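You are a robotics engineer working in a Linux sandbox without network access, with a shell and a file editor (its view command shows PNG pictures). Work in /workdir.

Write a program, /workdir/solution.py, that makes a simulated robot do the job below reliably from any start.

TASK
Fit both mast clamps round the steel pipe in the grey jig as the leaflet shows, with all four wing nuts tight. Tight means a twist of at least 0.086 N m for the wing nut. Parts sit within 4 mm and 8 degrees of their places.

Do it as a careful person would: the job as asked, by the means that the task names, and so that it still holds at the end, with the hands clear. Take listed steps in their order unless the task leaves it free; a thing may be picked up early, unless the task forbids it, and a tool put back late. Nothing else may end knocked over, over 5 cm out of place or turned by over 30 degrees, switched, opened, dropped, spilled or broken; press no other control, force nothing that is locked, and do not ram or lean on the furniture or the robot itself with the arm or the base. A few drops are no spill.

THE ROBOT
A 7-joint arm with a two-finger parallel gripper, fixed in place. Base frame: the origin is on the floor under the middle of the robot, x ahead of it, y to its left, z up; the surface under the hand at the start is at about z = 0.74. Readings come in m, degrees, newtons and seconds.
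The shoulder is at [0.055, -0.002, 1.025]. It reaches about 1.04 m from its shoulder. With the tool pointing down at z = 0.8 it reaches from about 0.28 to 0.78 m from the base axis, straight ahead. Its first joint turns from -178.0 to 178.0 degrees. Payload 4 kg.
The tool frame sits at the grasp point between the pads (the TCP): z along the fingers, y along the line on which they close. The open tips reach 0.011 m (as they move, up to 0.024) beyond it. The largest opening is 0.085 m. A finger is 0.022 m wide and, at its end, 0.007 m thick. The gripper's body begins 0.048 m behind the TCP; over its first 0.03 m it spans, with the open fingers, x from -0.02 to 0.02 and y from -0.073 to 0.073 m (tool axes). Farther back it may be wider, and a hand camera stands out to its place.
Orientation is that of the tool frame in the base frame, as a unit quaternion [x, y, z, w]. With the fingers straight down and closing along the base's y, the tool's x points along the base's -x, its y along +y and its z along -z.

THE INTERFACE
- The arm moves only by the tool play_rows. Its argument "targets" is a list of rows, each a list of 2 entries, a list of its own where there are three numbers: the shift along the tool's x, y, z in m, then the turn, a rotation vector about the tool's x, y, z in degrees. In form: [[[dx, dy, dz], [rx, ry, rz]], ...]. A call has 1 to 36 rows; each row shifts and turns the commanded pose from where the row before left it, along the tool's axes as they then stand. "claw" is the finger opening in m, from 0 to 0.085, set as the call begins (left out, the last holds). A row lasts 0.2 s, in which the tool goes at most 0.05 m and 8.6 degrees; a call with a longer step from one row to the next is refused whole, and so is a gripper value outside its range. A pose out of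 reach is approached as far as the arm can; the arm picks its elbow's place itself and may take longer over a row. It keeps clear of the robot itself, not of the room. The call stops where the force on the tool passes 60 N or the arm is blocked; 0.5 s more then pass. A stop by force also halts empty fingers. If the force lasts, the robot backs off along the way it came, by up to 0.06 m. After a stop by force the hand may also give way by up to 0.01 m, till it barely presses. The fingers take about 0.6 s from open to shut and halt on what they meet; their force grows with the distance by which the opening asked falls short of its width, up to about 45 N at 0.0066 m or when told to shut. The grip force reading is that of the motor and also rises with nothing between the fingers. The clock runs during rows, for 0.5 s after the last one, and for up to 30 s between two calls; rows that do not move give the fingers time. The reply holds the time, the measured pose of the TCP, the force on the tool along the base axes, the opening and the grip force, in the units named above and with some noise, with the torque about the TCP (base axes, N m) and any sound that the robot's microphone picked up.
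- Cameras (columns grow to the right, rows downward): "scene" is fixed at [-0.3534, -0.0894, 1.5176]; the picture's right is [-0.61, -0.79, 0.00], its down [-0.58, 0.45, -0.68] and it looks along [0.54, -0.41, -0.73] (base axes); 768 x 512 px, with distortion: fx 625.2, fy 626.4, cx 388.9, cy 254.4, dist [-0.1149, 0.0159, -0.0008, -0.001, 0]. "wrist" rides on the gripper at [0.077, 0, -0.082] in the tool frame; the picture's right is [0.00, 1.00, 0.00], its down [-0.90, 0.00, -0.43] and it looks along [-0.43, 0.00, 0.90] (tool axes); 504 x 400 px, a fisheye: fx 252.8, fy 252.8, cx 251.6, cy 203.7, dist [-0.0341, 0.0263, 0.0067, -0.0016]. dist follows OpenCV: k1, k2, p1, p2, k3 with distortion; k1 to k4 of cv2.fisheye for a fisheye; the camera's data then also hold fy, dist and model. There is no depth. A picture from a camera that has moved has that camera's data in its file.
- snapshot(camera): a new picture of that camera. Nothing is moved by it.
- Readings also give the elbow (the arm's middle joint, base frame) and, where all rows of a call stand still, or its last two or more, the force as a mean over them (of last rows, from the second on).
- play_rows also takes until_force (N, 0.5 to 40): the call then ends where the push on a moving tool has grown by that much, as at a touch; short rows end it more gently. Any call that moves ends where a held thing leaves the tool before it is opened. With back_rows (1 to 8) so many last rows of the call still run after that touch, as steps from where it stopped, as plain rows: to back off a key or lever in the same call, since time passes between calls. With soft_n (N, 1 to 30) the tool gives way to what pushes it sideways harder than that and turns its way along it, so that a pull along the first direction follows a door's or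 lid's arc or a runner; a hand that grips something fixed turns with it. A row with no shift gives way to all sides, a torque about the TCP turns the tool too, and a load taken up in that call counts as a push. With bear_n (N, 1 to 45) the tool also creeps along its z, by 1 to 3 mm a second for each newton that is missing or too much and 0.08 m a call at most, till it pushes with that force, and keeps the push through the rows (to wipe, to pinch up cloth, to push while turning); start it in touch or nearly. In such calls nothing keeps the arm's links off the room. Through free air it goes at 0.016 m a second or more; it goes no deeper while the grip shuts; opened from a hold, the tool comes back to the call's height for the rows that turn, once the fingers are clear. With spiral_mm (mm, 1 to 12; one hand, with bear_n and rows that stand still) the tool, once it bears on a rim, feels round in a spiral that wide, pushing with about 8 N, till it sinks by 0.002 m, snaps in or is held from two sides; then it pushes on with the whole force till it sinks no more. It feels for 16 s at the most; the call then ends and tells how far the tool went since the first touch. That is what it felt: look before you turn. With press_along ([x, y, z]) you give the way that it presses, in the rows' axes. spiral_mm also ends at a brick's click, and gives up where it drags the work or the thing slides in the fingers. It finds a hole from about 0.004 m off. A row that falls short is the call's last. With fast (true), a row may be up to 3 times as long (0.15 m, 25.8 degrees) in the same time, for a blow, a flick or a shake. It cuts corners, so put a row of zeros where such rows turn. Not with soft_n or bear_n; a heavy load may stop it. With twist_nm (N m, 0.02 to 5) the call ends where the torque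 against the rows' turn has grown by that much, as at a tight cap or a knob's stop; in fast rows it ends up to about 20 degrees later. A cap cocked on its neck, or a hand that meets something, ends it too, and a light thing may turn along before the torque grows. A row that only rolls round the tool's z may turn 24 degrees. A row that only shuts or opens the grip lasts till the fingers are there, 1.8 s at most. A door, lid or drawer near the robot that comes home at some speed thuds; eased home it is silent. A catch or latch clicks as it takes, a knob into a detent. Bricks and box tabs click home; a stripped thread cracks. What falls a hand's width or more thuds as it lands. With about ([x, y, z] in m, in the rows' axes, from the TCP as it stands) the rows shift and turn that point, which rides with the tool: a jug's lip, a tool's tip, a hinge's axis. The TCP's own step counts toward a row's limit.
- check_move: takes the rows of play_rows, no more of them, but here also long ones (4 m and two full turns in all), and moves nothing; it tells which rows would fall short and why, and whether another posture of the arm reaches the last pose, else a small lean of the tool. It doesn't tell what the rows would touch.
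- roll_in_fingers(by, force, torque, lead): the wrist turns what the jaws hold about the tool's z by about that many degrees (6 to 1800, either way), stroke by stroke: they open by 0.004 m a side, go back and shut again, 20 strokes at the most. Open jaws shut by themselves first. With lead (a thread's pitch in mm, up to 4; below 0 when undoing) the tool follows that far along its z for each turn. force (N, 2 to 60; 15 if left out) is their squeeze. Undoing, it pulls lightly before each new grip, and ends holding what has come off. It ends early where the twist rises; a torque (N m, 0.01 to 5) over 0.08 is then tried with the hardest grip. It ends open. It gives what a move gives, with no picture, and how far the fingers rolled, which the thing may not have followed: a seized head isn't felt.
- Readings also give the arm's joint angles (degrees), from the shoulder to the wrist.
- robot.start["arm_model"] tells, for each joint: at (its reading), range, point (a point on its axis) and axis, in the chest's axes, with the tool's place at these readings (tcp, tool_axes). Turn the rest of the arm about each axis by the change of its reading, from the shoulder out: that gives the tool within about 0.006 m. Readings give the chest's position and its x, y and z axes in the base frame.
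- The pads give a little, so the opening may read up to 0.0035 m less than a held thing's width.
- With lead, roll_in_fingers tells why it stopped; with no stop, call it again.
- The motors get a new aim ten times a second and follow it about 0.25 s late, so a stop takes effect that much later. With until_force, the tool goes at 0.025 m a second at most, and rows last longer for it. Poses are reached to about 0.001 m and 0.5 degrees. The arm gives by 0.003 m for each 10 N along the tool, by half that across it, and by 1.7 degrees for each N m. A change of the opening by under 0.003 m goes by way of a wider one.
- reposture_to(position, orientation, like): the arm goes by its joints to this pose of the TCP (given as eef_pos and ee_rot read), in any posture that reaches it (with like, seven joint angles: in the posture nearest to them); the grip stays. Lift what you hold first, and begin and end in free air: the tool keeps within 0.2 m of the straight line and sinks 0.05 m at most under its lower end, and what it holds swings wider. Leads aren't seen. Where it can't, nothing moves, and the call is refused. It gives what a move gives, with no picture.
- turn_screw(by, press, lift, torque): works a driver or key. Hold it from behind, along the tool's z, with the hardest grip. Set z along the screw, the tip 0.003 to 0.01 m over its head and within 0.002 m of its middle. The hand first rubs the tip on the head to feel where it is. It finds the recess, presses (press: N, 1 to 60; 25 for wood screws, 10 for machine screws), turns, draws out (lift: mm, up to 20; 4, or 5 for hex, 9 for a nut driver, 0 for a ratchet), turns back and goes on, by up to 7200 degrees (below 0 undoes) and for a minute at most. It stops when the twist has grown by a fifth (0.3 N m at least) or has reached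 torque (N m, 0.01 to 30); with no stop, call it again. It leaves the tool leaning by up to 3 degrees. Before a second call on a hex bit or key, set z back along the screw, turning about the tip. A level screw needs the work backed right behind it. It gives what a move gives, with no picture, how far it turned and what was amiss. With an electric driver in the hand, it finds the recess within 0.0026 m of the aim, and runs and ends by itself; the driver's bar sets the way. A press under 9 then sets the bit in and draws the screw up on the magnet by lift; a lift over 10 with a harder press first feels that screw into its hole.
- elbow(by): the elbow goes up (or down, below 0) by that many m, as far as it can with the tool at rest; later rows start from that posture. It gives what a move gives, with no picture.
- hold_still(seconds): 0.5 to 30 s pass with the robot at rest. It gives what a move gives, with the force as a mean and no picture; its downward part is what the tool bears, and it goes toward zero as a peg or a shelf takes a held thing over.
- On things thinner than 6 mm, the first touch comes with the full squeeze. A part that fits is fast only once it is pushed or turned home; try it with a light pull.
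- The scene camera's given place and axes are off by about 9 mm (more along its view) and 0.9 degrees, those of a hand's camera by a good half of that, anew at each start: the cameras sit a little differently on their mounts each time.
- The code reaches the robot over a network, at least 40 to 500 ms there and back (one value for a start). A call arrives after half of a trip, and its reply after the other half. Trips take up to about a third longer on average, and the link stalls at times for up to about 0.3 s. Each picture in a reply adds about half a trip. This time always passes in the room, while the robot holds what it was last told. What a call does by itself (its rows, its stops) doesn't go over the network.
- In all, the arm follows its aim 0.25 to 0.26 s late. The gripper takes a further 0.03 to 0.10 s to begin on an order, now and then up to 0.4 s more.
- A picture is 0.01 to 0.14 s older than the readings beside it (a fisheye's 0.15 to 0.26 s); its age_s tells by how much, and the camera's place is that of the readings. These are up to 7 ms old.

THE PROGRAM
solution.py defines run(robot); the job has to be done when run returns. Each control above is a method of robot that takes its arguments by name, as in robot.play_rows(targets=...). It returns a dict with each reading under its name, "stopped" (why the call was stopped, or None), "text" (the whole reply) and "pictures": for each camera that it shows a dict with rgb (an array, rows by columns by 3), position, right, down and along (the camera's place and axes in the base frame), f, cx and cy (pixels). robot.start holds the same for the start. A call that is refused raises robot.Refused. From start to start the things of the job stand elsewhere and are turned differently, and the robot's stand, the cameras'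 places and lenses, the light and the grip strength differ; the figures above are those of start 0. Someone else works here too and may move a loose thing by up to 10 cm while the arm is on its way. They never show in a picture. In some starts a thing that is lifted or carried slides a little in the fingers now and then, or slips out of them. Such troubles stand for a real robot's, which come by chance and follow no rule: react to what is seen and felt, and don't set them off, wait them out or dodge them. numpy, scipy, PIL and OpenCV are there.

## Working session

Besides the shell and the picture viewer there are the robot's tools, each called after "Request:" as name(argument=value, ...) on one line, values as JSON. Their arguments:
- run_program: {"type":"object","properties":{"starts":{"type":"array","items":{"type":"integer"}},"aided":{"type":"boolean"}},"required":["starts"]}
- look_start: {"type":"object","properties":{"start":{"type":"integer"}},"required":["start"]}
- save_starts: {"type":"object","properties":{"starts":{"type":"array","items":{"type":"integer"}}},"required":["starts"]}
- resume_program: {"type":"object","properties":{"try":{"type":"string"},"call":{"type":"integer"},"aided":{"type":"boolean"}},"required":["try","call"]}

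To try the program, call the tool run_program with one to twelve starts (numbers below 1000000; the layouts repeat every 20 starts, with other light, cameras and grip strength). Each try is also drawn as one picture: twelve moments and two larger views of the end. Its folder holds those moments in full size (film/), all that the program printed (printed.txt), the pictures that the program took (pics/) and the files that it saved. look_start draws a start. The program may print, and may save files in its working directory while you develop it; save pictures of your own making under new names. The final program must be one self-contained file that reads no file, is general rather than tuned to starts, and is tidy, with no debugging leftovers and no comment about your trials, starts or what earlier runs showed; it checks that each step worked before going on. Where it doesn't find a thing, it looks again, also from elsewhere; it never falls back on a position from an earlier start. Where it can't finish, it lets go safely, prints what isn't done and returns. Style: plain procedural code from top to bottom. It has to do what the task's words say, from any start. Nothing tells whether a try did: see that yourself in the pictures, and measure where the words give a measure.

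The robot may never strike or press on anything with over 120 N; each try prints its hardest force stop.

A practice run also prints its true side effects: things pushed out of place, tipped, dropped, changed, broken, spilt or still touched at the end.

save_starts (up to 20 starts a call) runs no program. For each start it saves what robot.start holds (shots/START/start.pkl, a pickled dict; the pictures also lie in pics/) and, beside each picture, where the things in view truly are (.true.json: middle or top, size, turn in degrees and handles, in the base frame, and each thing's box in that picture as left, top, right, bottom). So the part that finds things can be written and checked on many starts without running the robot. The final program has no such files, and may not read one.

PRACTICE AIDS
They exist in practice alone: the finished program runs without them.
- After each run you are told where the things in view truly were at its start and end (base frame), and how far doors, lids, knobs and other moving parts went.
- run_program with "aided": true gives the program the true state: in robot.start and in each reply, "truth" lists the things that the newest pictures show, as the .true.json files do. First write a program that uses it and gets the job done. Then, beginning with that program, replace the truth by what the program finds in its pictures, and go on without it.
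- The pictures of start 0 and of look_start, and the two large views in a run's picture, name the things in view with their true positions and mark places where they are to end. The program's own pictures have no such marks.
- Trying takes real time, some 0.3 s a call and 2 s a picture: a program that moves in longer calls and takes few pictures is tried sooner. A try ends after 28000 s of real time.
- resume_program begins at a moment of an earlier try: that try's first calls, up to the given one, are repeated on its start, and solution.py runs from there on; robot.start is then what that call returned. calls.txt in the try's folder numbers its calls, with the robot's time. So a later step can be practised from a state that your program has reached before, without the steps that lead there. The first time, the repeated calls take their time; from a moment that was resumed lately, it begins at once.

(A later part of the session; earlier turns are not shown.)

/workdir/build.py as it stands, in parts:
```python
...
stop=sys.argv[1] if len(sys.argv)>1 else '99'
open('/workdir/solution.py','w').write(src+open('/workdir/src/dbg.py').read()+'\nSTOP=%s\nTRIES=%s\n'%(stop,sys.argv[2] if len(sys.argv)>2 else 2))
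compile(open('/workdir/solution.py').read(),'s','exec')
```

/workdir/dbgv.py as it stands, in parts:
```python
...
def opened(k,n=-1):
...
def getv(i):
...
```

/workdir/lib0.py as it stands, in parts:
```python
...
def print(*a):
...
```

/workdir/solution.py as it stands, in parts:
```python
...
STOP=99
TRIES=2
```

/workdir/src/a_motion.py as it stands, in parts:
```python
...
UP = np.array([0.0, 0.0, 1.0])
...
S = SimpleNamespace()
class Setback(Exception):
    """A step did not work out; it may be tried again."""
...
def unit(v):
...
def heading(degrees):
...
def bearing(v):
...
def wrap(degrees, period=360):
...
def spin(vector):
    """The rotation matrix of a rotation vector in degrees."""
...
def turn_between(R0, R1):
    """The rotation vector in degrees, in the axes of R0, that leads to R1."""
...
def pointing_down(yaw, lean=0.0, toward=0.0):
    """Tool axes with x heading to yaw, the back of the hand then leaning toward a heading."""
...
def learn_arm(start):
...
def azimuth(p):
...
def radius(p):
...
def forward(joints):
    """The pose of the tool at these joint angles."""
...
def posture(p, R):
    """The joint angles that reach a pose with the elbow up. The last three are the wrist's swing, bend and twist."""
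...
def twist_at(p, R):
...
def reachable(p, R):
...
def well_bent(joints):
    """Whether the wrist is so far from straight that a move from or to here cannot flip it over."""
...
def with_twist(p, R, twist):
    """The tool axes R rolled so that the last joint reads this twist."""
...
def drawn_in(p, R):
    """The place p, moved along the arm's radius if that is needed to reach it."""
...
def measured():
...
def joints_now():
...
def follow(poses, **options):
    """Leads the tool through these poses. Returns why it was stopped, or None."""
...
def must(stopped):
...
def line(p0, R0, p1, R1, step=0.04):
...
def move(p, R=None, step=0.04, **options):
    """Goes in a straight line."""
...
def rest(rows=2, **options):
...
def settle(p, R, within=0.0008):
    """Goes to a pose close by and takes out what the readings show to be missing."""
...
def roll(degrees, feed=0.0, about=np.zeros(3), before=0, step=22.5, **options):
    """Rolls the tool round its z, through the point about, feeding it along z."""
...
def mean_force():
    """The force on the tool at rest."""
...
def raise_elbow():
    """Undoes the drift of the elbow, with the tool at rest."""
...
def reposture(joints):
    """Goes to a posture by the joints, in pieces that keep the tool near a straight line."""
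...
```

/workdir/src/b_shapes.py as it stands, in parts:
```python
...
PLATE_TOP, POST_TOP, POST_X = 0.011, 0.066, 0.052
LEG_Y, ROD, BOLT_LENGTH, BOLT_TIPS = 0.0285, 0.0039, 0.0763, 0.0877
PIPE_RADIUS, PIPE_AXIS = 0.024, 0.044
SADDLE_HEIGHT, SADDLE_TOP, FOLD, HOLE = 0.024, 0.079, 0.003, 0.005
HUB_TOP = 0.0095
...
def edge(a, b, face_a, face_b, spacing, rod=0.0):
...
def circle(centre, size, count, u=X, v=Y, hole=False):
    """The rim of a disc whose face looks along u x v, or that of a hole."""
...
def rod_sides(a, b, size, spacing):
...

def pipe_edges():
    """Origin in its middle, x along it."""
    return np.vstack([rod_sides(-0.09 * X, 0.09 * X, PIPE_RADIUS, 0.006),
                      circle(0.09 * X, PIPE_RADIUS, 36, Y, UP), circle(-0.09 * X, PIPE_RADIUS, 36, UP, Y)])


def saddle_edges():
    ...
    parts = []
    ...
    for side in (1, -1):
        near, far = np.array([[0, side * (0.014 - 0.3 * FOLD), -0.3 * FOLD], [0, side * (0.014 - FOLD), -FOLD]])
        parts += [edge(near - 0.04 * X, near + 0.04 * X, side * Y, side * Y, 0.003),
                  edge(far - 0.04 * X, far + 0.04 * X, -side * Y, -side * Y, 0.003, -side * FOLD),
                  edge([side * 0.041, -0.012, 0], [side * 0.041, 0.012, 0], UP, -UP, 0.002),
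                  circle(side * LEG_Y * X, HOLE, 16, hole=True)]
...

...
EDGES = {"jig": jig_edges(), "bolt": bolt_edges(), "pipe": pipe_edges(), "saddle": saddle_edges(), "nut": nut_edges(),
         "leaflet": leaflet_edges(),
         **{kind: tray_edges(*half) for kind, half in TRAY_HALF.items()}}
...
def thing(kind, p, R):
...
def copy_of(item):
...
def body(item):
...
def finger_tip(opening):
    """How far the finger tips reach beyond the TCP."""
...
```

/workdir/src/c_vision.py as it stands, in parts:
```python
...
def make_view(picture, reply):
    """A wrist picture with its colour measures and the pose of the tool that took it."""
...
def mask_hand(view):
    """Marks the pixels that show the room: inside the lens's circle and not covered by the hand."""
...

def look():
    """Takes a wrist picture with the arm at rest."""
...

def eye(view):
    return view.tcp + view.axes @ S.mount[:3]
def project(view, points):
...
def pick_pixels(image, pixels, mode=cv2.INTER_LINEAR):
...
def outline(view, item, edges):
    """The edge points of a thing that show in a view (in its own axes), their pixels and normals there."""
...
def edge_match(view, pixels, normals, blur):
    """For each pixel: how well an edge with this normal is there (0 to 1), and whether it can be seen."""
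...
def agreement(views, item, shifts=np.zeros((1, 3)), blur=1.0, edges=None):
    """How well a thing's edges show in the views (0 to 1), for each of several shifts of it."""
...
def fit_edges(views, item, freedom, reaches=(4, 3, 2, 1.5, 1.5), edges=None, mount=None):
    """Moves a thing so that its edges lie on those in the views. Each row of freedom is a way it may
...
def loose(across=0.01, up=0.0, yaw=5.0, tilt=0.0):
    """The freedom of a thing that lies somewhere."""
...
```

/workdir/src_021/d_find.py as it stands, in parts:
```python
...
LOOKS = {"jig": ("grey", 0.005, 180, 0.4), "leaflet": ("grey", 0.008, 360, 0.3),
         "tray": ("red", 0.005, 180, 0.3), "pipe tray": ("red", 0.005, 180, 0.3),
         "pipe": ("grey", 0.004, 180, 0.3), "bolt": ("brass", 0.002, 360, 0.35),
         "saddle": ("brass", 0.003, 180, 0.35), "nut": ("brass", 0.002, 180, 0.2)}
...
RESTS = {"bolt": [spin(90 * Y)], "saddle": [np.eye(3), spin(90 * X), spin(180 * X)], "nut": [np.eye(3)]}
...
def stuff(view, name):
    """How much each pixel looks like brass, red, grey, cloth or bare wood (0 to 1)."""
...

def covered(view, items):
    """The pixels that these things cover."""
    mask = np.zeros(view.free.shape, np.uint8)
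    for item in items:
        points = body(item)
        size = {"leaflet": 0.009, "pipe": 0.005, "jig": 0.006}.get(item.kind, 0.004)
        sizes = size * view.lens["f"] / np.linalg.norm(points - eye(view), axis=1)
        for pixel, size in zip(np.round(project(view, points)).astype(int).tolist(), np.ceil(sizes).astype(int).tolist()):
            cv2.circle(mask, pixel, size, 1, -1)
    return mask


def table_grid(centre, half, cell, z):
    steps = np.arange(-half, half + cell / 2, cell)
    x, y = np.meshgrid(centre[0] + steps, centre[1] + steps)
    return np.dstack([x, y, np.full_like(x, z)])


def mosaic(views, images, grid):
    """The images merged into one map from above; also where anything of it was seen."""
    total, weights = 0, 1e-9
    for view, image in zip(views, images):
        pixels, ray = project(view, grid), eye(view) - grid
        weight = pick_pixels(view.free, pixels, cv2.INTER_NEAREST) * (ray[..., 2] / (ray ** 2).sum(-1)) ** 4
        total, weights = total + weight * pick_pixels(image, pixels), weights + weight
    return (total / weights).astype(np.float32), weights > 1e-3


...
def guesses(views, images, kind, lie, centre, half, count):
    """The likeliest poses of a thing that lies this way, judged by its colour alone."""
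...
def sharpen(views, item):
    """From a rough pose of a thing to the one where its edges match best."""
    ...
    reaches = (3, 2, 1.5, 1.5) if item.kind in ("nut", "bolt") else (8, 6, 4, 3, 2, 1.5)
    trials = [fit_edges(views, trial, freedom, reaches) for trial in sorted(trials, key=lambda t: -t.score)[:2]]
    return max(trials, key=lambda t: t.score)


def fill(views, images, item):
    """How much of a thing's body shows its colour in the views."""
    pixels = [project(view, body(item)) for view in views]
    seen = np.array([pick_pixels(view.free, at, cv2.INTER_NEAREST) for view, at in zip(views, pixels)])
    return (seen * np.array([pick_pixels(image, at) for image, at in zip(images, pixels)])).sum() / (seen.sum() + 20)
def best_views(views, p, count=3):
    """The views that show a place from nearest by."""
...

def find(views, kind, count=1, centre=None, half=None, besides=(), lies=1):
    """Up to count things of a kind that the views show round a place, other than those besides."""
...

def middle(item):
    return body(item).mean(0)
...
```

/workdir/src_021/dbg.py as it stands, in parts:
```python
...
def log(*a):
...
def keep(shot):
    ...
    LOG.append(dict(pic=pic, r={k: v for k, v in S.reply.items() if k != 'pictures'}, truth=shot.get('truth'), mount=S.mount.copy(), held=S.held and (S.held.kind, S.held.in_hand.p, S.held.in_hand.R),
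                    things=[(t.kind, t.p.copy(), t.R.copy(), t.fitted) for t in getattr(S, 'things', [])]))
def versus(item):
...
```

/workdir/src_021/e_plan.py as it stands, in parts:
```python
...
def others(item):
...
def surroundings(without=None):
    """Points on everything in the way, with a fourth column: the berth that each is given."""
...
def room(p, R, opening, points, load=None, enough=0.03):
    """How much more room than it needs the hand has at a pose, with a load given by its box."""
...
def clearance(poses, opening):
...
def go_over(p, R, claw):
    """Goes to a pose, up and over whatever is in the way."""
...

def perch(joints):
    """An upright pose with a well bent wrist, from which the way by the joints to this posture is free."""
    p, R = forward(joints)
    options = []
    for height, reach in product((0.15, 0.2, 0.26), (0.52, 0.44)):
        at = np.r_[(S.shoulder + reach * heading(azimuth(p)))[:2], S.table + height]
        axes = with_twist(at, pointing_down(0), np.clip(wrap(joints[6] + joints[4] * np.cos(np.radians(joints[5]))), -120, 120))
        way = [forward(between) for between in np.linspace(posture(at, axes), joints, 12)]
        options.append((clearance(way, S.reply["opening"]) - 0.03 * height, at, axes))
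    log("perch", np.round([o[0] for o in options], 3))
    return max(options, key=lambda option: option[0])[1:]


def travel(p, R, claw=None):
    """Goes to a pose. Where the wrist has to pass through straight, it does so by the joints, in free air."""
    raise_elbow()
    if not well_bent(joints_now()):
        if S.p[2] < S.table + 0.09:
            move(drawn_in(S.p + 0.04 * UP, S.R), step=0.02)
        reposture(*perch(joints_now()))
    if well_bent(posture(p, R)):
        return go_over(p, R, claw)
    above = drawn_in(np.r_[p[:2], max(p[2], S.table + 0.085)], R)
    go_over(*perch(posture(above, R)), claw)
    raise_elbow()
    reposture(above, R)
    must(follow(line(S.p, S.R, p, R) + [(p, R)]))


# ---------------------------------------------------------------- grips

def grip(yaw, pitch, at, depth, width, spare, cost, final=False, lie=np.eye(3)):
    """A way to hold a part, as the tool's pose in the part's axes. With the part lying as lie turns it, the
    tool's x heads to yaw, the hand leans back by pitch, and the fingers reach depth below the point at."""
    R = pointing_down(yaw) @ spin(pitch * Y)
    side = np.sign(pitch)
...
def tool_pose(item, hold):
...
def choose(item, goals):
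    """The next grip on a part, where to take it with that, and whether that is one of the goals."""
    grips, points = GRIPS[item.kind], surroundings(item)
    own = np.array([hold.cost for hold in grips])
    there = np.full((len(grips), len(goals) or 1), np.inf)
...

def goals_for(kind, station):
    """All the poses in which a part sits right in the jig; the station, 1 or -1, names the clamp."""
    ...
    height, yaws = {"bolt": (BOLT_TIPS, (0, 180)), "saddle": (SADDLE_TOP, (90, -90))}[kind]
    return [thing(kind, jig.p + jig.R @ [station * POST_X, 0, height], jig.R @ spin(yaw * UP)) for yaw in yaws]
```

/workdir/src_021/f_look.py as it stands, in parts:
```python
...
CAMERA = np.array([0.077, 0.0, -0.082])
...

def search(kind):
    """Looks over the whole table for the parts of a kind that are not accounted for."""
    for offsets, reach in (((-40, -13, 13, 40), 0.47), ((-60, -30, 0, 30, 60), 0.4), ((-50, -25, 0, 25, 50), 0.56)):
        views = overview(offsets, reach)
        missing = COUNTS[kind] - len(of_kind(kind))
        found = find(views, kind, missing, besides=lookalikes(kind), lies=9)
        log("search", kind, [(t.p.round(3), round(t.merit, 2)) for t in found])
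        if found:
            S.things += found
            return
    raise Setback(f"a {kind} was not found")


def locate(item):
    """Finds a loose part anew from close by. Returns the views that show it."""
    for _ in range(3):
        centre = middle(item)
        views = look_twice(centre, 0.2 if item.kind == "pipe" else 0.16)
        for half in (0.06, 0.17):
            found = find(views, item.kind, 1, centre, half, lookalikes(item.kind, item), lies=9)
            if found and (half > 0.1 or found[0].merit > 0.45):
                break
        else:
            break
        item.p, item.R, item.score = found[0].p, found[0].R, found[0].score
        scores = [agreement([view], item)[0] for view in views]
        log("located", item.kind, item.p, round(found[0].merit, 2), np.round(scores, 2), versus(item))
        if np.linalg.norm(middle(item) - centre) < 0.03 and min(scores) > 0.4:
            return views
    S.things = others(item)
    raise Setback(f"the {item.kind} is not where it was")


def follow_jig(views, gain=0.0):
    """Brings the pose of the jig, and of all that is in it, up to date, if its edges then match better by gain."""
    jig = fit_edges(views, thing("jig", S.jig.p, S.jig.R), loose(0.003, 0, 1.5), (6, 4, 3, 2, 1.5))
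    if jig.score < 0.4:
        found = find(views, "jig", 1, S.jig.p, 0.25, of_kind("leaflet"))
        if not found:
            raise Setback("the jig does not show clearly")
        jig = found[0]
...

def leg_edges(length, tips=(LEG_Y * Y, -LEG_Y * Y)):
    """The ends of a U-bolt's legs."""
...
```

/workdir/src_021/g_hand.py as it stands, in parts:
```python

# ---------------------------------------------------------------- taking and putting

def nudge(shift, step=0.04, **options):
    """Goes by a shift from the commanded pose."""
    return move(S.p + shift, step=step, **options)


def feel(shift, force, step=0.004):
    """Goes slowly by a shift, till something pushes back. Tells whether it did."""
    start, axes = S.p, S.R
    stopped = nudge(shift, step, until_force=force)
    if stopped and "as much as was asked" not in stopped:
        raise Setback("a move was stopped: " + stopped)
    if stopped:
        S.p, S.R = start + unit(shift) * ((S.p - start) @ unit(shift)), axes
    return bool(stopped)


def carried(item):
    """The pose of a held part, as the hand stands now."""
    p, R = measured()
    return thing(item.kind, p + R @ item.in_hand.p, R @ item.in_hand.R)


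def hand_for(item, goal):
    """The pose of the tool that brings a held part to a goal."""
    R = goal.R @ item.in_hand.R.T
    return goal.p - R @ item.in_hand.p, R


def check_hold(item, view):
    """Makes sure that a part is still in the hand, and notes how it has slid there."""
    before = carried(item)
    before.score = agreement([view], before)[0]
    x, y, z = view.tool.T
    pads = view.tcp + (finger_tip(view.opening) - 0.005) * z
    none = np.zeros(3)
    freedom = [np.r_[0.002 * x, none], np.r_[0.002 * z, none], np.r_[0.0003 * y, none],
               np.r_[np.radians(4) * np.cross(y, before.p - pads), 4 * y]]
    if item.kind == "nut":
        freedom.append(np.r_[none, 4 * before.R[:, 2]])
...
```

```bash
cd /workdir && cat > ed.py <<'E'
def sub(path, *pairs):
    s=open(path).read()
    for a,b in pairs:
        assert a in s, (path,a)
        s=s.replace(a,b)
    open(path,'w').write(s)
def between(path,a,b,new):
    s=open(path).read(); i=s.index(a); j=s.index(b,i) if b else len(s)
    open(path,'w').write(s[:i]+new+s[j:])
E
python - <<'E'
from ed import *
between('src/b_shapes.py','        near, far = np.array([[0, side','                  edge([side * 0.041','''        parts += [edge([-0.04, side * 0.014, -0.0005], [0.04, side * 0.014, -0.0005], UP, side * Y, 0.003),
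''')
sub('src/b_shapes.py',('SADDLE_TOP, FOLD, HOLE = 0.024, 0.079, 0.003, 0.005','SADDLE_TOP, HOLE = 0.024, 0.079, 0.0045'),
('''def pipe_edges():
    """Origin in its middle, x along it."""
    return np.vstack([rod_sides(-0.09 * X, 0.09 * X, PIPE_RADIUS, 0.006),
                      circle(0.09 * X, PIPE_RADIUS, 36, Y, UP), circle(-0.09 * X, PIPE_RADIUS, 36, UP, Y)])
''','''def pipe_ends():
    return np.vstack([circle(0.09 * X, PIPE_RADIUS, 36, Y, UP), circle(-0.09 * X, PIPE_RADIUS, 36, UP, Y)])


def pipe_edges():
    """Origin in its middle, x along it."""
    return np.vstack([rod_sides(-0.09 * X, 0.09 * X, PIPE_RADIUS, 0.006), pipe_ends()])
'''))

# ---- vision
between('src/c_vision.py','def look():','def eye(view)','''def covered(view, items):
    """The pixels that these things cover."""
    mask = np.zeros(view.free.shape, np.uint8)
    for item in items:
        points = body(item)
        size = {"leaflet": 0.009, "jig": 0.006}.get(item.kind, 0.004)
        sizes = np.ceil(size * view.lens["f"] / np.linalg.norm(points - eye(view), axis=1))
        for pixel, size in zip(np.round(project(view, points)).astype(int).tolist(), sizes.astype(int).tolist()):
            cv2.circle(mask, pixel, size, 1, -1)
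    return mask


def without(view, items):
    """The view with these things masked."""
    return SimpleNamespace(**{**vars(view), "free": view.free * (1 - covered(view, items))})


def look():
    """Takes a wrist picture with the arm at rest."""
    must(rest(1))
    shot = S.robot.snapshot(camera="wrist")
    keep(shot)
    view = mask_hand(make_view(shot["pictures"]["wrist"], S.reply))
    return without(view, [carried(S.held)]) if S.held else view


''')
between('src/d_find.py','def covered(','def table_grid','')
sub('src/d_find.py',
('''    trials = [fit_edges(views, trial, freedom, reaches) for trial in sorted(trials, key=lambda t: -t.score)[:2]]
    return max(trials, key=lambda t: t.score)
''','''    trials = [fit_edges(views, trial, freedom, reaches) for trial in sorted(trials, key=lambda t: -t.score)[:2]]
    best = max(trials, key=lambda t: t.score)
    if item.kind == "pipe":
        shifts = np.arange(-0.04, 0.0401, 0.001)[:, None] * best.R[:, 0]
        best.p = best.p + shifts[agreement(views, best, shifts, edges=pipe_ends()).argmax()]
        fit_edges(views, best, loose(0.002, 0.002, 2, 1), (2, 1.5, 1.5))
    return best
'''))
between('src/d_find.py','def find(views','def middle','''def find(views, kind, count=1, centre=None, half=None, besides=(), lies=1, hints=()):
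    """Up to count things of a kind that the views show round a place, other than those besides."""
    colour, _, _, least = LOOKS[kind]
    if centre is None:
        centre, half = S.shoulder + 0.5 * heading(S.middle), 0.75
    for view in views:
        view.image = stuff(view, colour) * (1 - covered(view, besides))
    rough = [(hint, 1.0) for hint in hints]
    for index, lie in enumerate(RESTS.get(kind, [np.eye(3)])[:lies]):
        rough += [(guess, 0.88 if index else 1.0)
                  for guess in guesses(views, [view.image for view in views], kind, lie, centre, half, 2 * count + 2)]
    trials = []
    for guess, likelihood in rough:
        near = best_views(views, guess.p, 4 if kind == "leaflet" else 3)
        item = sharpen(near, guess)
        item.merit = likelihood * item.score * np.sqrt(fill(near, [view.image for view in near], item))
        trials.append(item)
    found = []
    for item in sorted(trials, key=lambda t: -t.merit):
        apart = {"nut": 0.012, "bolt": 0.03, "saddle": 0.025}.get(kind, 0.1)
        if item.merit > least and all(np.linalg.norm(middle(item) - middle(other)) > apart for other in found):
            found.append(item)
    S.trials = trials
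    return found[:count]


''')

# ---- planning
between('src/e_plan.py','def perch(joints)','# ---------------------------------------------------------------- grips','''def perch(joints):
    """An upright posture with a well bent wrist and one halfway to these joints, with room all along that way."""
    p, _ = forward(joints)
    twist = np.clip(wrap(joints[6] + joints[4] * np.cos(np.radians(joints[5]))), -120, 120)
    options = []
    for height, reach in product((0.15, 0.22), (0.52, 0.44)):
        at = np.r_[(S.shoulder + reach * heading(azimuth(p)))[:2], S.table + height]
        upright = posture(at, with_twist(at, pointing_down(0), twist))
        for share in (0.5, 0.75, 1.0):
            via = np.r_[upright[:4] + (1 - share) * (joints - upright)[:4], upright[4:] + share * (joints - upright)[4:]]
            way = [forward(between) for between in np.vstack([np.linspace(upright, via, 8), np.linspace(via, joints, 8)])]
            options.append((min(0.022, clearance(way, S.reply["opening"])) - 0.02 * height - 0.004 * share, upright, via))
    log("perch", np.round([o[0] for o in options], 3))
    return max(options, key=lambda option: option[0])[1:]


def travel(p, R, claw=None):
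    """Goes to a pose. Where the wrist has to pass through straight, it does so by the joints, in free air."""
    raise_elbow()
    if not well_bent(joints_now()):
        if S.p[2] < S.table + 0.09:
            move(drawn_in(S.p + 0.04 * UP, S.R), step=0.02)
        for joints in perch(joints_now())[::-1]:
            reposture(joints)
    if well_bent(posture(p, R)):
        return go_over(p, R, claw)
    above = posture(drawn_in(np.r_[p[:2], max(p[2], S.table + 0.085)], R), R)
    upright, via = perch(above)
    go_over(*forward(upright), claw)
    reposture(via)
    reposture(above)
    must(follow(line(S.p, S.R, p, R) + [(p, R)]))


''')
sub('src/e_plan.py',
('''    own = np.array([hold.cost for hold in grips])''','''    own = np.array([hold.cost + 3 * sum(hold is snag for snag in item.snags) for hold in grips])'''),
('''    return [thing(kind, jig.p + jig.R @ [station * POST_X, 0, height], jig.R @ spin(yaw * UP)) for yaw in yaws]''',
'''    p = jig.p + jig.R @ [station * POST_X, 0, height]
    if kind == "saddle":
        p[:2] = fitted("bolt", station).p[:2]
    return [thing(kind, p, jig.R @ spin(yaw * UP)) for yaw in yaws]'''),
('''def goals_for(''','''def fitted(*place):
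    """The part that sits in a place of the assembly, or None."""
    return next((item for item in S.things if item.place == place), None)


def goals_for('''))

# ---- looking
between('src/f_look.py','def search(kind)','def leg_edges','''def search(kind):
    """Looks over the whole table for the parts of a kind that are not accounted for."""
    for offsets, reach in (((-40, -13, 13, 40), 0.47), ((-60, -30, 0, 30, 60), 0.4), ((-50, -25, 0, 25, 50), 0.56)):
        missing = COUNTS[kind] - len(of_kind(kind))
        if missing:
            found = find(overview(offsets, reach), kind, missing, besides=lookalikes(kind), lies=9)
            log("search", kind, [(t.p.round(3), round(t.merit, 2)) for t in found])
            S.things += found


def locate(item):
    """Finds a loose part anew from close by. Returns the views that show it."""
    for _ in range(3):
        centre = middle(item)
        views = look_twice(centre, 0.2 if item.kind == "pipe" else 0.16)
        for half in (0.06, 0.17):
            found = find(views, item.kind, 1, centre, half, lookalikes(item.kind, item), 9, [item])
            if found and (half > 0.1 or found[0].merit > 0.45):
                break
        else:
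            break
        item.p, item.R, item.score = found[0].p, found[0].R, found[0].score
        scores = [agreement([view], item)[0] for view in views]
        log("located", item.kind, item.p, item.R[2].round(2), round(found[0].merit, 2), np.round(scores, 2), versus(item))
        if np.linalg.norm(middle(item) - centre) < 0.03 and min(scores) > 0.4:
            return views
    S.things = others(item)
    raise Setback(f"the {item.kind} is not where it was")


def jig_shows(views, jig):
    """Whether both the long and the short edges of the jig's plate are there, as far as they can be seen."""
    scores = []
    for edges in (EDGES["jig"][np.abs(EDGES["jig"][:, axis]) > 0.5] for axis in (3, 4)):
        match, seen = np.hstack([edge_match(view, *outline(view, jig, edges)[1:], 1.0) for view in views])
        scores.append((match.sum() + 3) / (seen.sum() + 6))
    S.cost = np.round(scores, 2)
    return min(scores) > 0.33


def follow_jig(views, gain=0.0):
    """Brings the pose of the jig, and of all that is in it, up to date, if its edges then match better by gain.
    Tells whether it is still about where it was."""
    inside = [item for item in S.things if item.place]
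    views = [without(view, inside) for view in views]
    jig = fit_edges(views, copy_of(S.jig), loose(0.003, 0, 1.5), (6, 4, 3, 2, 1.5))
    if not jig_shows(views, jig):
        log("jig lost", S.cost)
        views, gain = look_twice(S.jig.p, 0.24), 0.0
        jig = next(iter(find(views, "jig", 1, S.jig.p, 0.25, of_kind("leaflet"), hints=[S.jig])), None)
        if jig is None:
            raise Setback("the jig does not show clearly")
        if jig.R[:, 0] @ S.jig.R[:, 0] < 0:
            jig.R = jig.R @ spin(180 * UP)
    turn, origin = jig.R @ S.jig.R.T, S.jig.p
    log("jig", ((jig.p - origin) * 1e3).round(1), turn_between(S.jig.R, jig.R)[2].round(2), round(jig.score, 2), round(agreement(views, S.jig)[0], 2), S.cost)
    if agreement(views, jig)[0] > agreement(views, S.jig)[0] + gain:
        for item in inside + [S.jig]:
            item.p, item.R = jig.p + turn @ (item.p - origin), turn @ item.R
    return np.linalg.norm(S.jig.p - origin) < 0.01


def inspect(item, distance):
    """Two views of a part in the jig, by which the jig is also found anew."""
    for _ in range(3):
        views = look_twice(item.p, distance)
        if follow_jig(views):
            return views
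    raise Setback("the jig does not stay in its place")


''')
open('src/g_hand.py','w').write('''

# ---------------------------------------------------------------- taking and putting

def nudge(shift, step=0.04, **options):
    """Goes by a shift from the commanded pose."""
    return move(S.p + shift, step=step, **options)


def feel(shift, force, step=0.004):
    """Goes slowly by a shift, till something pushes back. Tells whether it did."""
    start, axes = S.p, S.R
    stopped = nudge(shift, step, until_force=force)
    if stopped and "as much as was asked" not in stopped:
        raise Setback("a move was stopped: " + stopped)
    if stopped:
        S.p, S.R = start + unit(shift) * ((S.p - start) @ unit(shift)), axes
    return bool(stopped)


def carried(item):
    """The pose of a held part, as the hand stands now."""
    p, R = measured()
    return thing(item.kind, p + R @ item.in_hand.p, R @ item.in_hand.R)


def hand_for(item, goal):
    """The pose of the tool that brings a held part to a goal."""
    R = goal.R @ item.in_hand.R.T
    return goal.p - R @ item.in_hand.p, R


def squeeze(hold):
    return max(0, hold.width - 0.01)


def gripped(hold):
    """Whether the fingers stand as wide as they should in this grip."""
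    return abs(S.reply["opening"] - hold.width) < min(0.0035, 0.6 * hold.width)


def slid(item, view):
    """Where a view shows a held part to be. It is likeliest to have slid down or turned between the pads."""
    before = carried(item)
    x, y, z = view.tool.T
    pads = view.tcp + (finger_tip(view.opening) - 0.005) * z
    down = unit(y[2] * y - UP)
    aside = np.cross(y, down)
    pairs = np.array(list(product(np.arange(-0.002, 0.0101, 0.001), np.arange(-0.008, 0.0081, 0.001))))
    shifts, odds = pairs @ [down, aside], np.abs(pairs) @ [4, 12]
    trials = []
    for pitch in range(-30, 31, 3):
        trial = thing(item.kind, pads + spin(pitch * y) @ (before.p - pads), spin(pitch * y) @ before.R)
        scores = agreement([view], trial, shifts, 2.0) - odds - 0.003 * abs(pitch)
        trial.p, trial.score = trial.p + shifts[scores.argmax()], scores.max()
        trials.append(trial)
    none = np.zeros(3)
    freedom = np.array([np.r_[0.0007 * down, none], np.r_[0.0003 * aside, none], np.r_[0.0002 * y, none],
                        np.r_[np.radians(1) * np.cross(y, before.p - pads), y]])
    trials = [max(trials, key=lambda t: t.score), before]
    return max((fit_edges([view], trial, freedom, (3, 2, 1.5)) for trial in trials), key=lambda t: t.score)


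def check_hold(item):
    """Makes sure that a part is still in the hand, and notes how it has slid there. Returns a view past it."""
    view = look()
    if not gripped(item.hold):
        raise Setback(f"the {item.kind} has slipped out of the hand")
    if item.hold.width > 0.006:
        whole = mask_hand(SimpleNamespace(**vars(view)))
        best, before = slid(item, whole), carried(item)
        before.score = agreement([whole], before)[0]
        log("hold", item.kind, view.opening, round(before.score, 2), round(best.score, 2), ((best.p - before.p) @ view.tool * 1e3).round(1),
            (turn_between(before.R, best.R) @ before.R.T @ view.tool).round(1), versus(before))
        if best.score < 0.25:
            raise Setback(f"the {item.kind} is not in the hand as it should be")
        if best.score > before.score + 0.12:
            item.in_hand = thing(item.kind, (best.p - view.tcp) @ view.tool, view.tool.T @ best.R)
    return view


def grasp(item, hold, views):
    """Shuts the fingers on a part that these views show."""
    p, R = tool_pose(item, hold)
    travel(p - 0.045 * R[:, 2], R, claw=max(hold.opening, 0.05))
    view, score = look(), item.score
    fit_edges(views + [view], item, loose(0.002, 0.001, 3, 1))
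    log("before grip", item.kind, round(item.score, 2), round(agreement([view], item)[0], 2), versus(item))
    if agreement([view], item)[0] < 0.55 * score:
        raise Setback(f"the {item.kind} has moved")
    p, R = tool_pose(item, hold)
    item.snags.append(hold)
    must(rest(2, claw=hold.opening))
    settle(p - 0.022 * R[:, 2], R, 0.0012)
    if feel(0.021 * R[:, 2], 4):
        raise Setback(f"the fingers met something beside the {item.kind}")
    settle(p, R, 0.001)
    must(rest(3, claw=squeeze(hold)))
    if not gripped(hold):
        raise Setback(f"the fingers missed the {item.kind}")
    item.snags.pop()
    item.hold, item.in_hand, S.held = hold, thing(item.kind, -hold.R.T @ hold.p, hold.R.T), item


def release(item):
    """Opens the fingers and draws the hand back."""
    at = carried(item)
    item.p, item.R, S.held = at.p, at.R, None
    must(rest(3, claw=item.hold.opening))
    must(nudge(-0.03 * S.R[:, 2], 0.012))


def lower(p, R, height, force):
    """Lowers the tool to a pose from a height, till something touches. Returns how far above the pose that is."""
    settle(p + height * UP, R)
    touched = feel(-(height + 0.003) * UP, force)
    short = measured()[0][2] - p[2]
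    log("lowered", touched, round(short * 1e3, 1), S.reply["ft_force"])
    return short


def put_down(item, pose, slack):
    """Sets a held part down on the table or a tray, where it may touch by slack too early."""
    p, R = tool_pose(pose, item.hold)
    travel(drawn_in(p + 0.04 * UP, R), R)
    if lower(p, R, 0.03, 3) > slack:
        raise Setback(f"something is in the way of the {item.kind}")
    release(item)


def back_off():
    """Gets the hand out into free air after a setback, with nothing in it that it has not lifted."""
    item = S.held
    if item and item.place:
        S.held = None
    elif item and S.reply["opening"] < squeeze(item.hold) + 0.0015:
        item.p, S.held = np.r_[carried(item).p[:2], item.p[2]], None
    if not S.held:
        rest(3, claw=min(0.085, S.reply["opening"] + 0.012))
        nudge(-0.025 * S.R[:, 2], 0.012)
    move(drawn_in(S.p + 0.03 * UP, S.R), step=0.015)
''')
open('src/h_job.py','w').write('''

# ---------------------------------------------------------------- U-bolts, pipe and saddles

# For each kind: the height over its place at which it is clear of the assembly, the height from which it is
# felt down, the push that means a touch, and how far short of its place it may stop.
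INSERTS = {"bolt": (0.08, 0.05, 6, 0.003), "pipe": (0.09, 0.07, 8, 0.005), "saddle": (0.05, 0.016, 6, 0.003)}
# Where to try, in the jig's axes, when a part does not go in.
OFFSETS = 0.0013 * np.array([0 * X, Y, -Y, X, -X])


def fetch(kind, station):
    """Lifts a loose part in a grip that it can be fitted with, putting it down and taking it anew if need be.
    Returns it, the number of the goal that suits the grip, and a view past it."""
    for _ in range(4):
        search(kind)
        loose_parts = [item for item in of_kind(kind) if not item.place]
        if not loose_parts:
            raise Setback(f"a {kind} was not found")
        item = min(loose_parts, key=lambda item: item.rank + radius(item.p))
        item.rank += 0.3
        views = locate(item)
        goals = [] if kind == "nut" else goals_for(kind, station)
        hold, pose, final = choose(item, goals)
        log("chosen", kind, hold.width, round(S.cost, 1), final, posture(*tool_pose(item, hold)).round())
        grasp(item, hold, views)
        must(move(drawn_in(S.p + 0.035 * UP, S.R), step=0.015))
        view = check_hold(item)
        if final:
            return item, next((index for index, goal in enumerate(goals) if goal is pose), None), view
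        put_down(item, pose, 0.008)
        item.rank -= 1
    raise Setback(f"there is no good grip on the {kind}")


def watch_jig(item, p, R, view):
    """Carries a part to near a pose, where the jig shows past it as far as can be, and finds the jig anew."""
    options = []
    for shift in [0 * X] + [0.06 * heading(a) for a in range(0, 360, 45)]:
        at = drawn_in(p + shift, R)
        moved = SimpleNamespace(lens=view.lens, tcp=at, axes=R @ view.tool.T @ view.axes)
        shown = pick_pixels(view.free, outline(moved, S.jig, EDGES["jig"])[1], cv2.INTER_NEAREST).mean()
        free = reachable(at, R) and clearance([(at, R)], S.reply["opening"]) > 0.01
        options.append((min(shown, 0.7) - 3 * np.linalg.norm(shift) + free, at))
    travel(max(options, key=lambda option: option[0])[1], R)
    follow_jig([check_hold(item)], 0.05)


def insert(kind, station):
    """Fetches a part and lowers it into its place in the jig."""
    clear, start, force, slack = INSERTS[kind]
    item, variant, view = fetch(kind, station)
    p, R = hand_for(item, goals_for(kind, station)[variant])
    watch_jig(item, p + clear * UP, R, view)
    goal = goals_for(kind, station)[variant]
    p, R = hand_for(item, goal)
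    travel(drawn_in(p + clear * UP, R), R)
    if kind != "pipe":
        check_hold(item)
    p, R = hand_for(item, goal)
    if not reachable(p, R) or room(p, R, item.hold.width, surroundings(item)) < -0.002:
        raise Setback(f"the {kind} has turned too far in the hand")
    for offset in OFFSETS:
        if lower(p + S.jig.R @ offset, R, start, force) < slack:
            item.place = (kind, station)
            release(item)
            return item
        must(move(np.r_[S.p[:2], p[2] + start], step=0.01))
    raise Setback(f"the {kind} does not go into its place")


def require(item, well):
    """Counts a part as loose again unless it sits well."""
    if not well:
        item.place = None
        raise Setback(f"the {item.kind} does not sit right")


def fit_bolt(station):
    bolt = fitted("bolt", station) or insert("bolt", station)
    goal = min(goals_for("bolt", station), key=lambda goal: np.linalg.norm(goal.R - bolt.R))
    bolt.p, bolt.R = goal.p, goal.R
    measure_legs(inspect(bolt, 0.15), bolt, 0.02)
    require(bolt, bolt.score > 0.33)


def pipe_offset(pipe):
    """How far the pipe lies off the jig's middle, in the jig's axes, and the views that show it."""
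    views = inspect(pipe, 0.2)
    seen = sharpen(views, pipe)
    pipe.p, pipe.R, pipe.score = seen.p, seen.R, seen.score
    offset = (pipe.p - S.jig.p - PIPE_AXIS * UP) @ S.jig.R
    log("pipe", (offset * 1e3).round(1), round(pipe.score, 2), versus(pipe))
    require(pipe, pipe.score > 0.35 and np.linalg.norm(offset[1:]) < 0.004 and abs(offset[0]) < 0.03)
    return offset[0], views


def fit_pipe():
    """Lays the pipe into the U-bolts, and shifts it till it is in the middle."""
    pipe = fitted("pipe", 0) or insert("pipe", 0)
    for tolerance in (0.0016, 0.002, 0.0025, 0.003):
        offset, views = pipe_offset(pipe)
        if abs(offset) < tolerance:
            return
        hold = choose(pipe, [pipe])[0]
        grasp(pipe, hold, views)
        p, R = measured()
        must(nudge(0.005 * UP))
        lower(p - offset * S.jig.R[:, 0], R, 0.005, 8)
        release(pipe)
    raise Setback("the pipe does not stay in the middle")


def check_saddle(station, distance):
    """Makes sure that a saddle sits on its U-bolt, and finds the tips of the legs in its holes."""
    saddle, bolt = fitted("saddle", station), fitted("bolt", station)
    views = inspect(bolt, distance)
    fit_edges(views, saddle, loose(0.002, 0.002, 2, 3))
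    offset = saddle.p - goals_for("saddle", station)[0].p
    log("saddle", (offset @ S.jig.R * 1e3).round(1), (saddle.R[:, 2] @ S.jig.R).round(3), round(saddle.score, 2), versus(saddle))
    return views, saddle.score > 0.45 and np.linalg.norm(offset) < 0.004 and saddle.R[2, 2] > np.cos(np.radians(7))


def fit_saddle(station):
    if not fitted("saddle", station):
        bolt = fitted("bolt", station)
        measure_legs(inspect(bolt, 0.14), bolt, 0.02)
        insert("saddle", station)
    require(fitted("saddle", station), check_saddle(station, 0.15)[1])


# ---------------------------------------------------------------- wing nuts

PITCH, NUT_START = 0.00125, SADDLE_TOP + 0.0064
# The fingers turn a nut by its wings, as a fork this wide and with this much slack, and go back wide open.
FORK, SLACK, WIDE = 0.019, 36, 0.048
SNUG, TIGHT = 0.06, 0.17


def upright_at(tip, twist):
    """Tool axes for working on a leg: straight down, or leaning as little as the reach allows."""
    for lean in range(12):
        R = with_twist(tip, pointing_down(0, lean, azimuth(tip) + 180), twist)
        if reachable(tip + 0.035 * UP, R):
            break
    return with_twist(tip + 0.02 * UP, R, twist)


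def leg_tip(station, side):
    bolt = fitted("bolt", station)
    return bolt.p + side * LEG_Y * np.sign(bolt.R[:, 1] @ S.jig.R[:, 1]) * bolt.R[:, 1]


def takes_thread(nut, tip, R):
    """Presses a held nut lightly on a leg's tip and turns it. Tells whether it then holds against a pull."""
    foot = nut.in_hand.p
    settle(tip + 0.005 * UP - R @ foot, R)
    free = mean_force()
    touched = feel(-0.011 * UP, 3, 0.001)
    log("touch", touched, ((carried(nut).p - tip) @ S.jig.R * 1e3).round(1), S.reply["ft_force"])
    must(nudge(-0.0008 * UP))
    stopped = roll(290, 0.001, foot, twist_nm=0.15)
    log("turned", stopped, ((carried(nut).p - tip) @ S.jig.R * 1e3).round(1), S.reply["ft_force"], S.reply["torque"])
    down = np.r_[S.p[:2], measured()[0][2]]
    must(move(down + 0.0028 * UP))
    pull = (free - mean_force())[2]
    log("pull", round(pull, 1), ((carried(nut).p - tip) @ S.jig.R * 1e3).round(1))
    if pull > 1.5:
        must(move(down))
        return True
    must(nudge(0.004 * UP))
    must(roll(twist_at(S.p, S.R) - twist_at(S.p, R), 0, foot))
    return False


def start_nut(station, side):
    """Fetches a wing nut and starts it on a leg. The open hand stays round it."""
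    measure_legs(check_saddle(station, 0.13)[0], fitted("bolt", station), 0.008)
    nut = fetch("nut", station)[0]
    for _ in range(3):
        tip = leg_tip(station, side)
        R = upright_at(tip, 150)
        travel(drawn_in(tip + 0.03 * UP - R @ nut.in_hand.p, R), R)
        follow_jig([check_hold(nut)], 0.08)
        if np.linalg.norm(carried(nut).p - leg_tip(station, side) - 0.03 * UP) < 0.012:
            break
    if nut.in_hand.R[2, 2] > -np.cos(np.radians(12)):
        raise Setback("the wing nut has turned too far in the hand")
    source = nut.p, nut.R
    nut.place = ("nut", station, side)
    nut.p = np.r_[leg_tip(station, side)[:2], S.table + NUT_START]
    for offset in OFFSETS:
        if takes_thread(nut, leg_tip(station, side) + S.jig.R @ offset, R):
            at, S.held = carried(nut), None
            nut.p, nut.R = np.r_[at.p[:2], nut.p[2]], spin(bearing(at.R[:, 0]) * UP)
            must(rest(3, claw=WIDE))
            return nut
    nut.p, nut.R, nut.place = *source, None
    raise Setback("the wing nut does not take the thread")


def fork_pose(nut):
    """The pose in which the fingers, loosely round a nut, just meet its wings; from there it can be turned furthest."""
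    R = upright_at(nut.p, 0)
    behind = wrap(bearing(nut.R[:, 0]) - SLACK - bearing(R[:, 0]) - 45, 180) + 45
    R = R @ spin(-behind * UP)
    return nut.p + 0.007 * UP - finger_tip(FORK) * R[:, 2], R


def reach_nut(nut):
    """Brings the open hand round a nut that is on its leg."""
    for _ in range(3):
        p, R = fork_pose(nut)
        travel(p - 0.04 * R[:, 2], R, claw=WIDE)
        follow_jig([look()], 0.08)
        p, R = fork_pose(nut)
        if np.linalg.norm(p - 0.04 * R[:, 2] - S.p) < 0.01:
            break
    settle(p - 0.018 * R[:, 2], R)
    if feel(0.018 * R[:, 2], 4):
        raise Setback("the fingers met something beside the wing nut")


def stroke(nut, torque, step):
    """Turns a nut by its wings, by half a turn at most. Tells whether the twist rose by this torque."""
    p, R = fork_pose(nut)
    must(roll(twist_at(S.p, S.R) - twist_at(p, R), claw=WIDE, before=2))
    settle(p, R, 0.001)
    degrees = min(180, twist_at(p, R) + 150)
    stopped = roll(degrees, degrees / 360 * PITCH, claw=FORK, before=3, twist_nm=torque, step=step)
    if stopped and "the torque grew" not in stopped:
        raise Setback("a move was stopped: " + stopped)
    turned = (bearing(R[:, 0]) - bearing(measured()[1][:, 0]) + 30) % 360 - 30
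    nut.R = spin(-turned * UP) @ nut.R
    nut.p = np.r_[nut.p[:2], max(nut.p[2] - turned / 360 * PITCH, S.table + SADDLE_TOP - 0.002)]
    log("stroke", round(turned), bool(stopped), S.reply["torque"], S.reply["ft_force"], S.reply["opening"], round((nut.p[2] - S.table) * 1e3, 1))
    return bool(stopped)


def leave_nut():
    must(roll(-12))
    must(rest(2, claw=WIDE))
    must(nudge(-0.03 * S.R[:, 2], 0.015))


def gap_under(nut):
    """How far a nut is from the saddle, going by the turns that it has made."""
    return nut.p[2] - S.table - SADDLE_TOP


def fit_nut(station, side):
    """Runs a nut down: the first of a clamp nearly to the saddle, the second till both are snug."""
    nut = fitted("nut", station, side)
    if nut:
        reach_nut(nut)
    else:
        nut = start_nut(station, side)
    paired = fitted("nut", station, -side)
    for _ in range(20):
        if gap_under(nut) < (-0.0015 if paired else 0.0006) or stroke(nut, SNUG, 22.5) and gap_under(nut) < 0.002:
            return leave_nut()
    raise Setback("the wing nut does not run down")


def tighten_nut(station, side):
    if not fitted("nut", station, side):
        fit_nut(station, side)
    nut = fitted("nut", station, side)
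    reach_nut(nut)
    tight = any(stroke(nut, TIGHT, 8) for _ in range(12))
    leave_nut()
    require(nut, tight)


# ---------------------------------------------------------------- the job

def check_assembly():
    if not all(check_saddle(station, 0.17)[1] for station in (1, -1)):
        raise Setback("a saddle does not show in its place")
    if abs(pipe_offset(fitted("pipe", 0))[0]) > 0.004:
        raise Setback("the pipe is off the middle")


def withdraw():
    overview([np.clip(wrap(azimuth(S.p) - S.middle), -20, 20)])


def attempt(step, *arguments):
    """Does a step. After a setback it puts back what it holds, and tries again."""
    for _ in range(TRIES):
        try:
            log("##", step.__name__, arguments)
            if S.held:
                put_down(S.held, S.held, np.inf)
            step(*arguments)
            return True
        except (Setback, S.robot.Refused) as setback:
            print(S.reply["time_s"], setback)
            log("SETBACK", setback)
            back_off()
    return False


def let_go():
    """Lowers what is still in the hand till it touches, and leaves it there."""
    if S.held:
        nudge((S.table - S.p[2]) * UP, 0.004, until_force=3)
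        S.held = None
        back_off()


def begin(robot):
    S.robot, S.reply, S.held, S.calibrated, S.table = robot, robot.start, None, False, 0.74
    S.things, S.cloth = [], np.zeros((0, 4))
    S.p, S.R = measured()
    learn_arm(robot.start)
    view = make_view(robot.start["pictures"]["wrist"], robot.start)
    S.mount = np.r_[view.axes.T @ view.tool @ CAMERA, 0, 0, 0]
    scene = robot.start["pictures"]["scene"]
    along = np.array(scene["along"])
    S.middle = azimuth(scene["position"] + along * (S.table - scene["position"][2]) / along[2])


def run(robot):
    begin(robot)
    legs = list(product((1, -1), repeat=2))
    steps = [("find the jig and the parts", survey)]
    steps += [("set a U-bolt into the jig", fit_bolt, station) for station in (1, -1)]
    steps += [("lay the pipe into the U-bolts", fit_pipe)]
    steps += [("set a saddle on a U-bolt", fit_saddle, station) for station in (1, -1)]
    steps += [("run a wing nut down", fit_nut, *leg) for leg in legs]
    steps += [("tighten a wing nut", tighten_nut, *leg) for leg in legs]
    steps += [("make sure that a wing nut is still tight", tighten_nut, *leg) for leg in legs]
    steps += [("look the assembly over", check_assembly)]
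    steps = steps[:STOP]
    while steps and attempt(*steps[0][1:]):
        steps.pop(0)
    if not attempt(withdraw):
        let_go()
    print("Not done: " + "; ".join(step[0] for step in steps) if steps else "Both clamps are fitted and tight.")
''')
sub('src/dbg.py',('t.fitted','t.place'))
E
python build.py 99 5
cat > t22.py <<'E'
# offline: in-hand fits and jig checks on logged pictures
from dbgv import *
import sys,dev,time
for k in map(int,sys.argv[1:]):
    L=opened(k)
    for i,l in enumerate(L):
        if not l['held'] or l['r']['opening']<.006: continue
        v=getv(i); kind,p,R=l['held']; it=thing(kind,p,R); it.in_hand=thing(kind,p,R); S.reply=l['r']
        t0=time.time(); b=slid(it,v); a=carried(it); a.score=agreement([v],a)[0]
        name = {'nut': 'wing nut', 'saddle': 'pipe saddle', 'bolt': 'u-bolt', 'pipe': 'short steel pipe'}[kind]
        def err(x):
            c = x.p + x.R @ {'nut': .0095 * UP, 'saddle': -.012 * UP, 'bolt': -.038 * UP, 'pipe': 0 * UP}[kind]
            T=[t for t in l['truth'] if t['name']==name]
            return min(((c-t['centre'])*1e3 for t in T),key=np.linalg.norm)
        if b.score-a.score>.09: print(k,i,kind,'%.2f %.2f'%(a.score,b.score),err(a).round(1),err(b).round(1),np.linalg.norm(turn_between(a.R,b.R)).round(1),'%.1fs'%(time.time()-t0))
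E
python t22.py 20 22 > o1.txt & python t22.py 25 34 > o2.txt; wait; cat o1.txt o2.txt
```

```text
20 40 pipe 0.40 0.64 [19.3  3.2  0.6] [15.1  1.  -3.9] 2.9 0.1s
20 42 pipe 0.53 0.74 [ 9.8 -8.2 -1.1] [ 14.4 -11.8  -2.3] 0.8 0.1s
20 50 saddle 0.68 0.78 [ 0.1 -0.7  1.1] [-0.1 -0.7 -0.9] 2.1 0.1s
20 51 saddle 0.77 0.88 [-0.  -0.1  0.8] [-0.  -0.1 -0.7] 1.3 0.1s
20 52 saddle 0.73 0.88 [-0.3 -0.6  0.7] [-0.3 -0.4 -1.1] 1.6 0.1s
20 63 saddle 0.74 0.84 [ 0.6 -0.6  0.6] [ 0.5 -0.6 -0.6] 0.9 0.1s
20 64 saddle 0.71 0.83 [ 0.7 -0.2 -0.1] [ 0.6 -0.2 -1.2] 1.0 0.1s
22 40 pipe 0.73 0.88 [ 0.6 -0.6  0.3] [ 0.5  0.9 -1.7] 2.3 0.1s
22 41 pipe 0.54 0.66 [0.1 0.1 0.9] [ 0.5 -0.2  1.7] 0.1 0.1s
22 42 pipe 0.49 0.69 [-0.7  0.3  0.6] [ 0.  -0.3  0.3] 0.7 0.1s
22 66 nut 0.61 0.74 [ 0.4 -0.1  1. ] [-0.1  0.1  2.3] 8.7 0.1s
22 67 nut 0.57 0.70 [-0.9  0.6  1.2] [-0.7  0.9  2.8] 0.0 0.1s
22 80 nut 0.63 0.74 [-0.5 -0.  -0.7] [-0.4 -0.2  1.2] 0.3 0.1s
22 85 nut 0.61 0.71 [ 0.1 -0.   0.5] [-0.4  0.2  1. ] 8.8 0.1s
22 92 nut 0.67 0.77 [-0.2  0.1 -0.7] [-1.2  0.2 -0.3] 1.2 0.1s
22 93 nut 0.67 0.79 [-0.2  0.1 -0.6] [-1.   0.1 -0.3] 1.5 0.1s
22 98 nut 0.59 0.70 [ 0.5  0.3 -0.1] [0.6 0.5 1.5] 0.0 0.1s
25 21 bolt 0.66 0.86 [-1.5  2.9  1. ] [-0.4  0.8  1.6] 4.2 0.1s
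25 34 bolt 0.80 0.92 [-1.4 -0.4 -1.3] [-1.2 -0.6 -0.3] 4.1 0.1s
25 53 pipe 0.47 0.74 [ 1.  -8.9 -1.7] [-0.1 -0.6  0.3] 0.4 0.1s
25 54 pipe 0.40 0.76 [0.  0.1 2.4] [-0.  -0.  -0.2] 2.4 0.1s
25 72 saddle 0.70 0.87 [-0.7  0.3  2.3] [-0.6  0.3 -0. ] 3.6 0.1s
34 19 bolt 0.35 0.80 [ 1.   1.4 14. ] [-2.  -1.7  3.7] 22.4 0.1s
34 20 bolt 0.66 0.85 [ 1.7 -1.2  0.9] [0.7 0.1 1.6] 2.7 0.1s
34 50 saddle 0.69 0.81 [-0.3 -0.2  0.5] [-0.6 -0.4 -1.3] 0.1 0.1s
34 51 saddle 0.78 0.93 [-0.1 -0.1  0.5] [-0.2 -0.1 -1.8] 1.4 0.1s
34 52 saddle 0.76 0.92 [-0.5 -0.6  0.9] [-0.6 -0.7 -1.4] 1.3 0.1s
```

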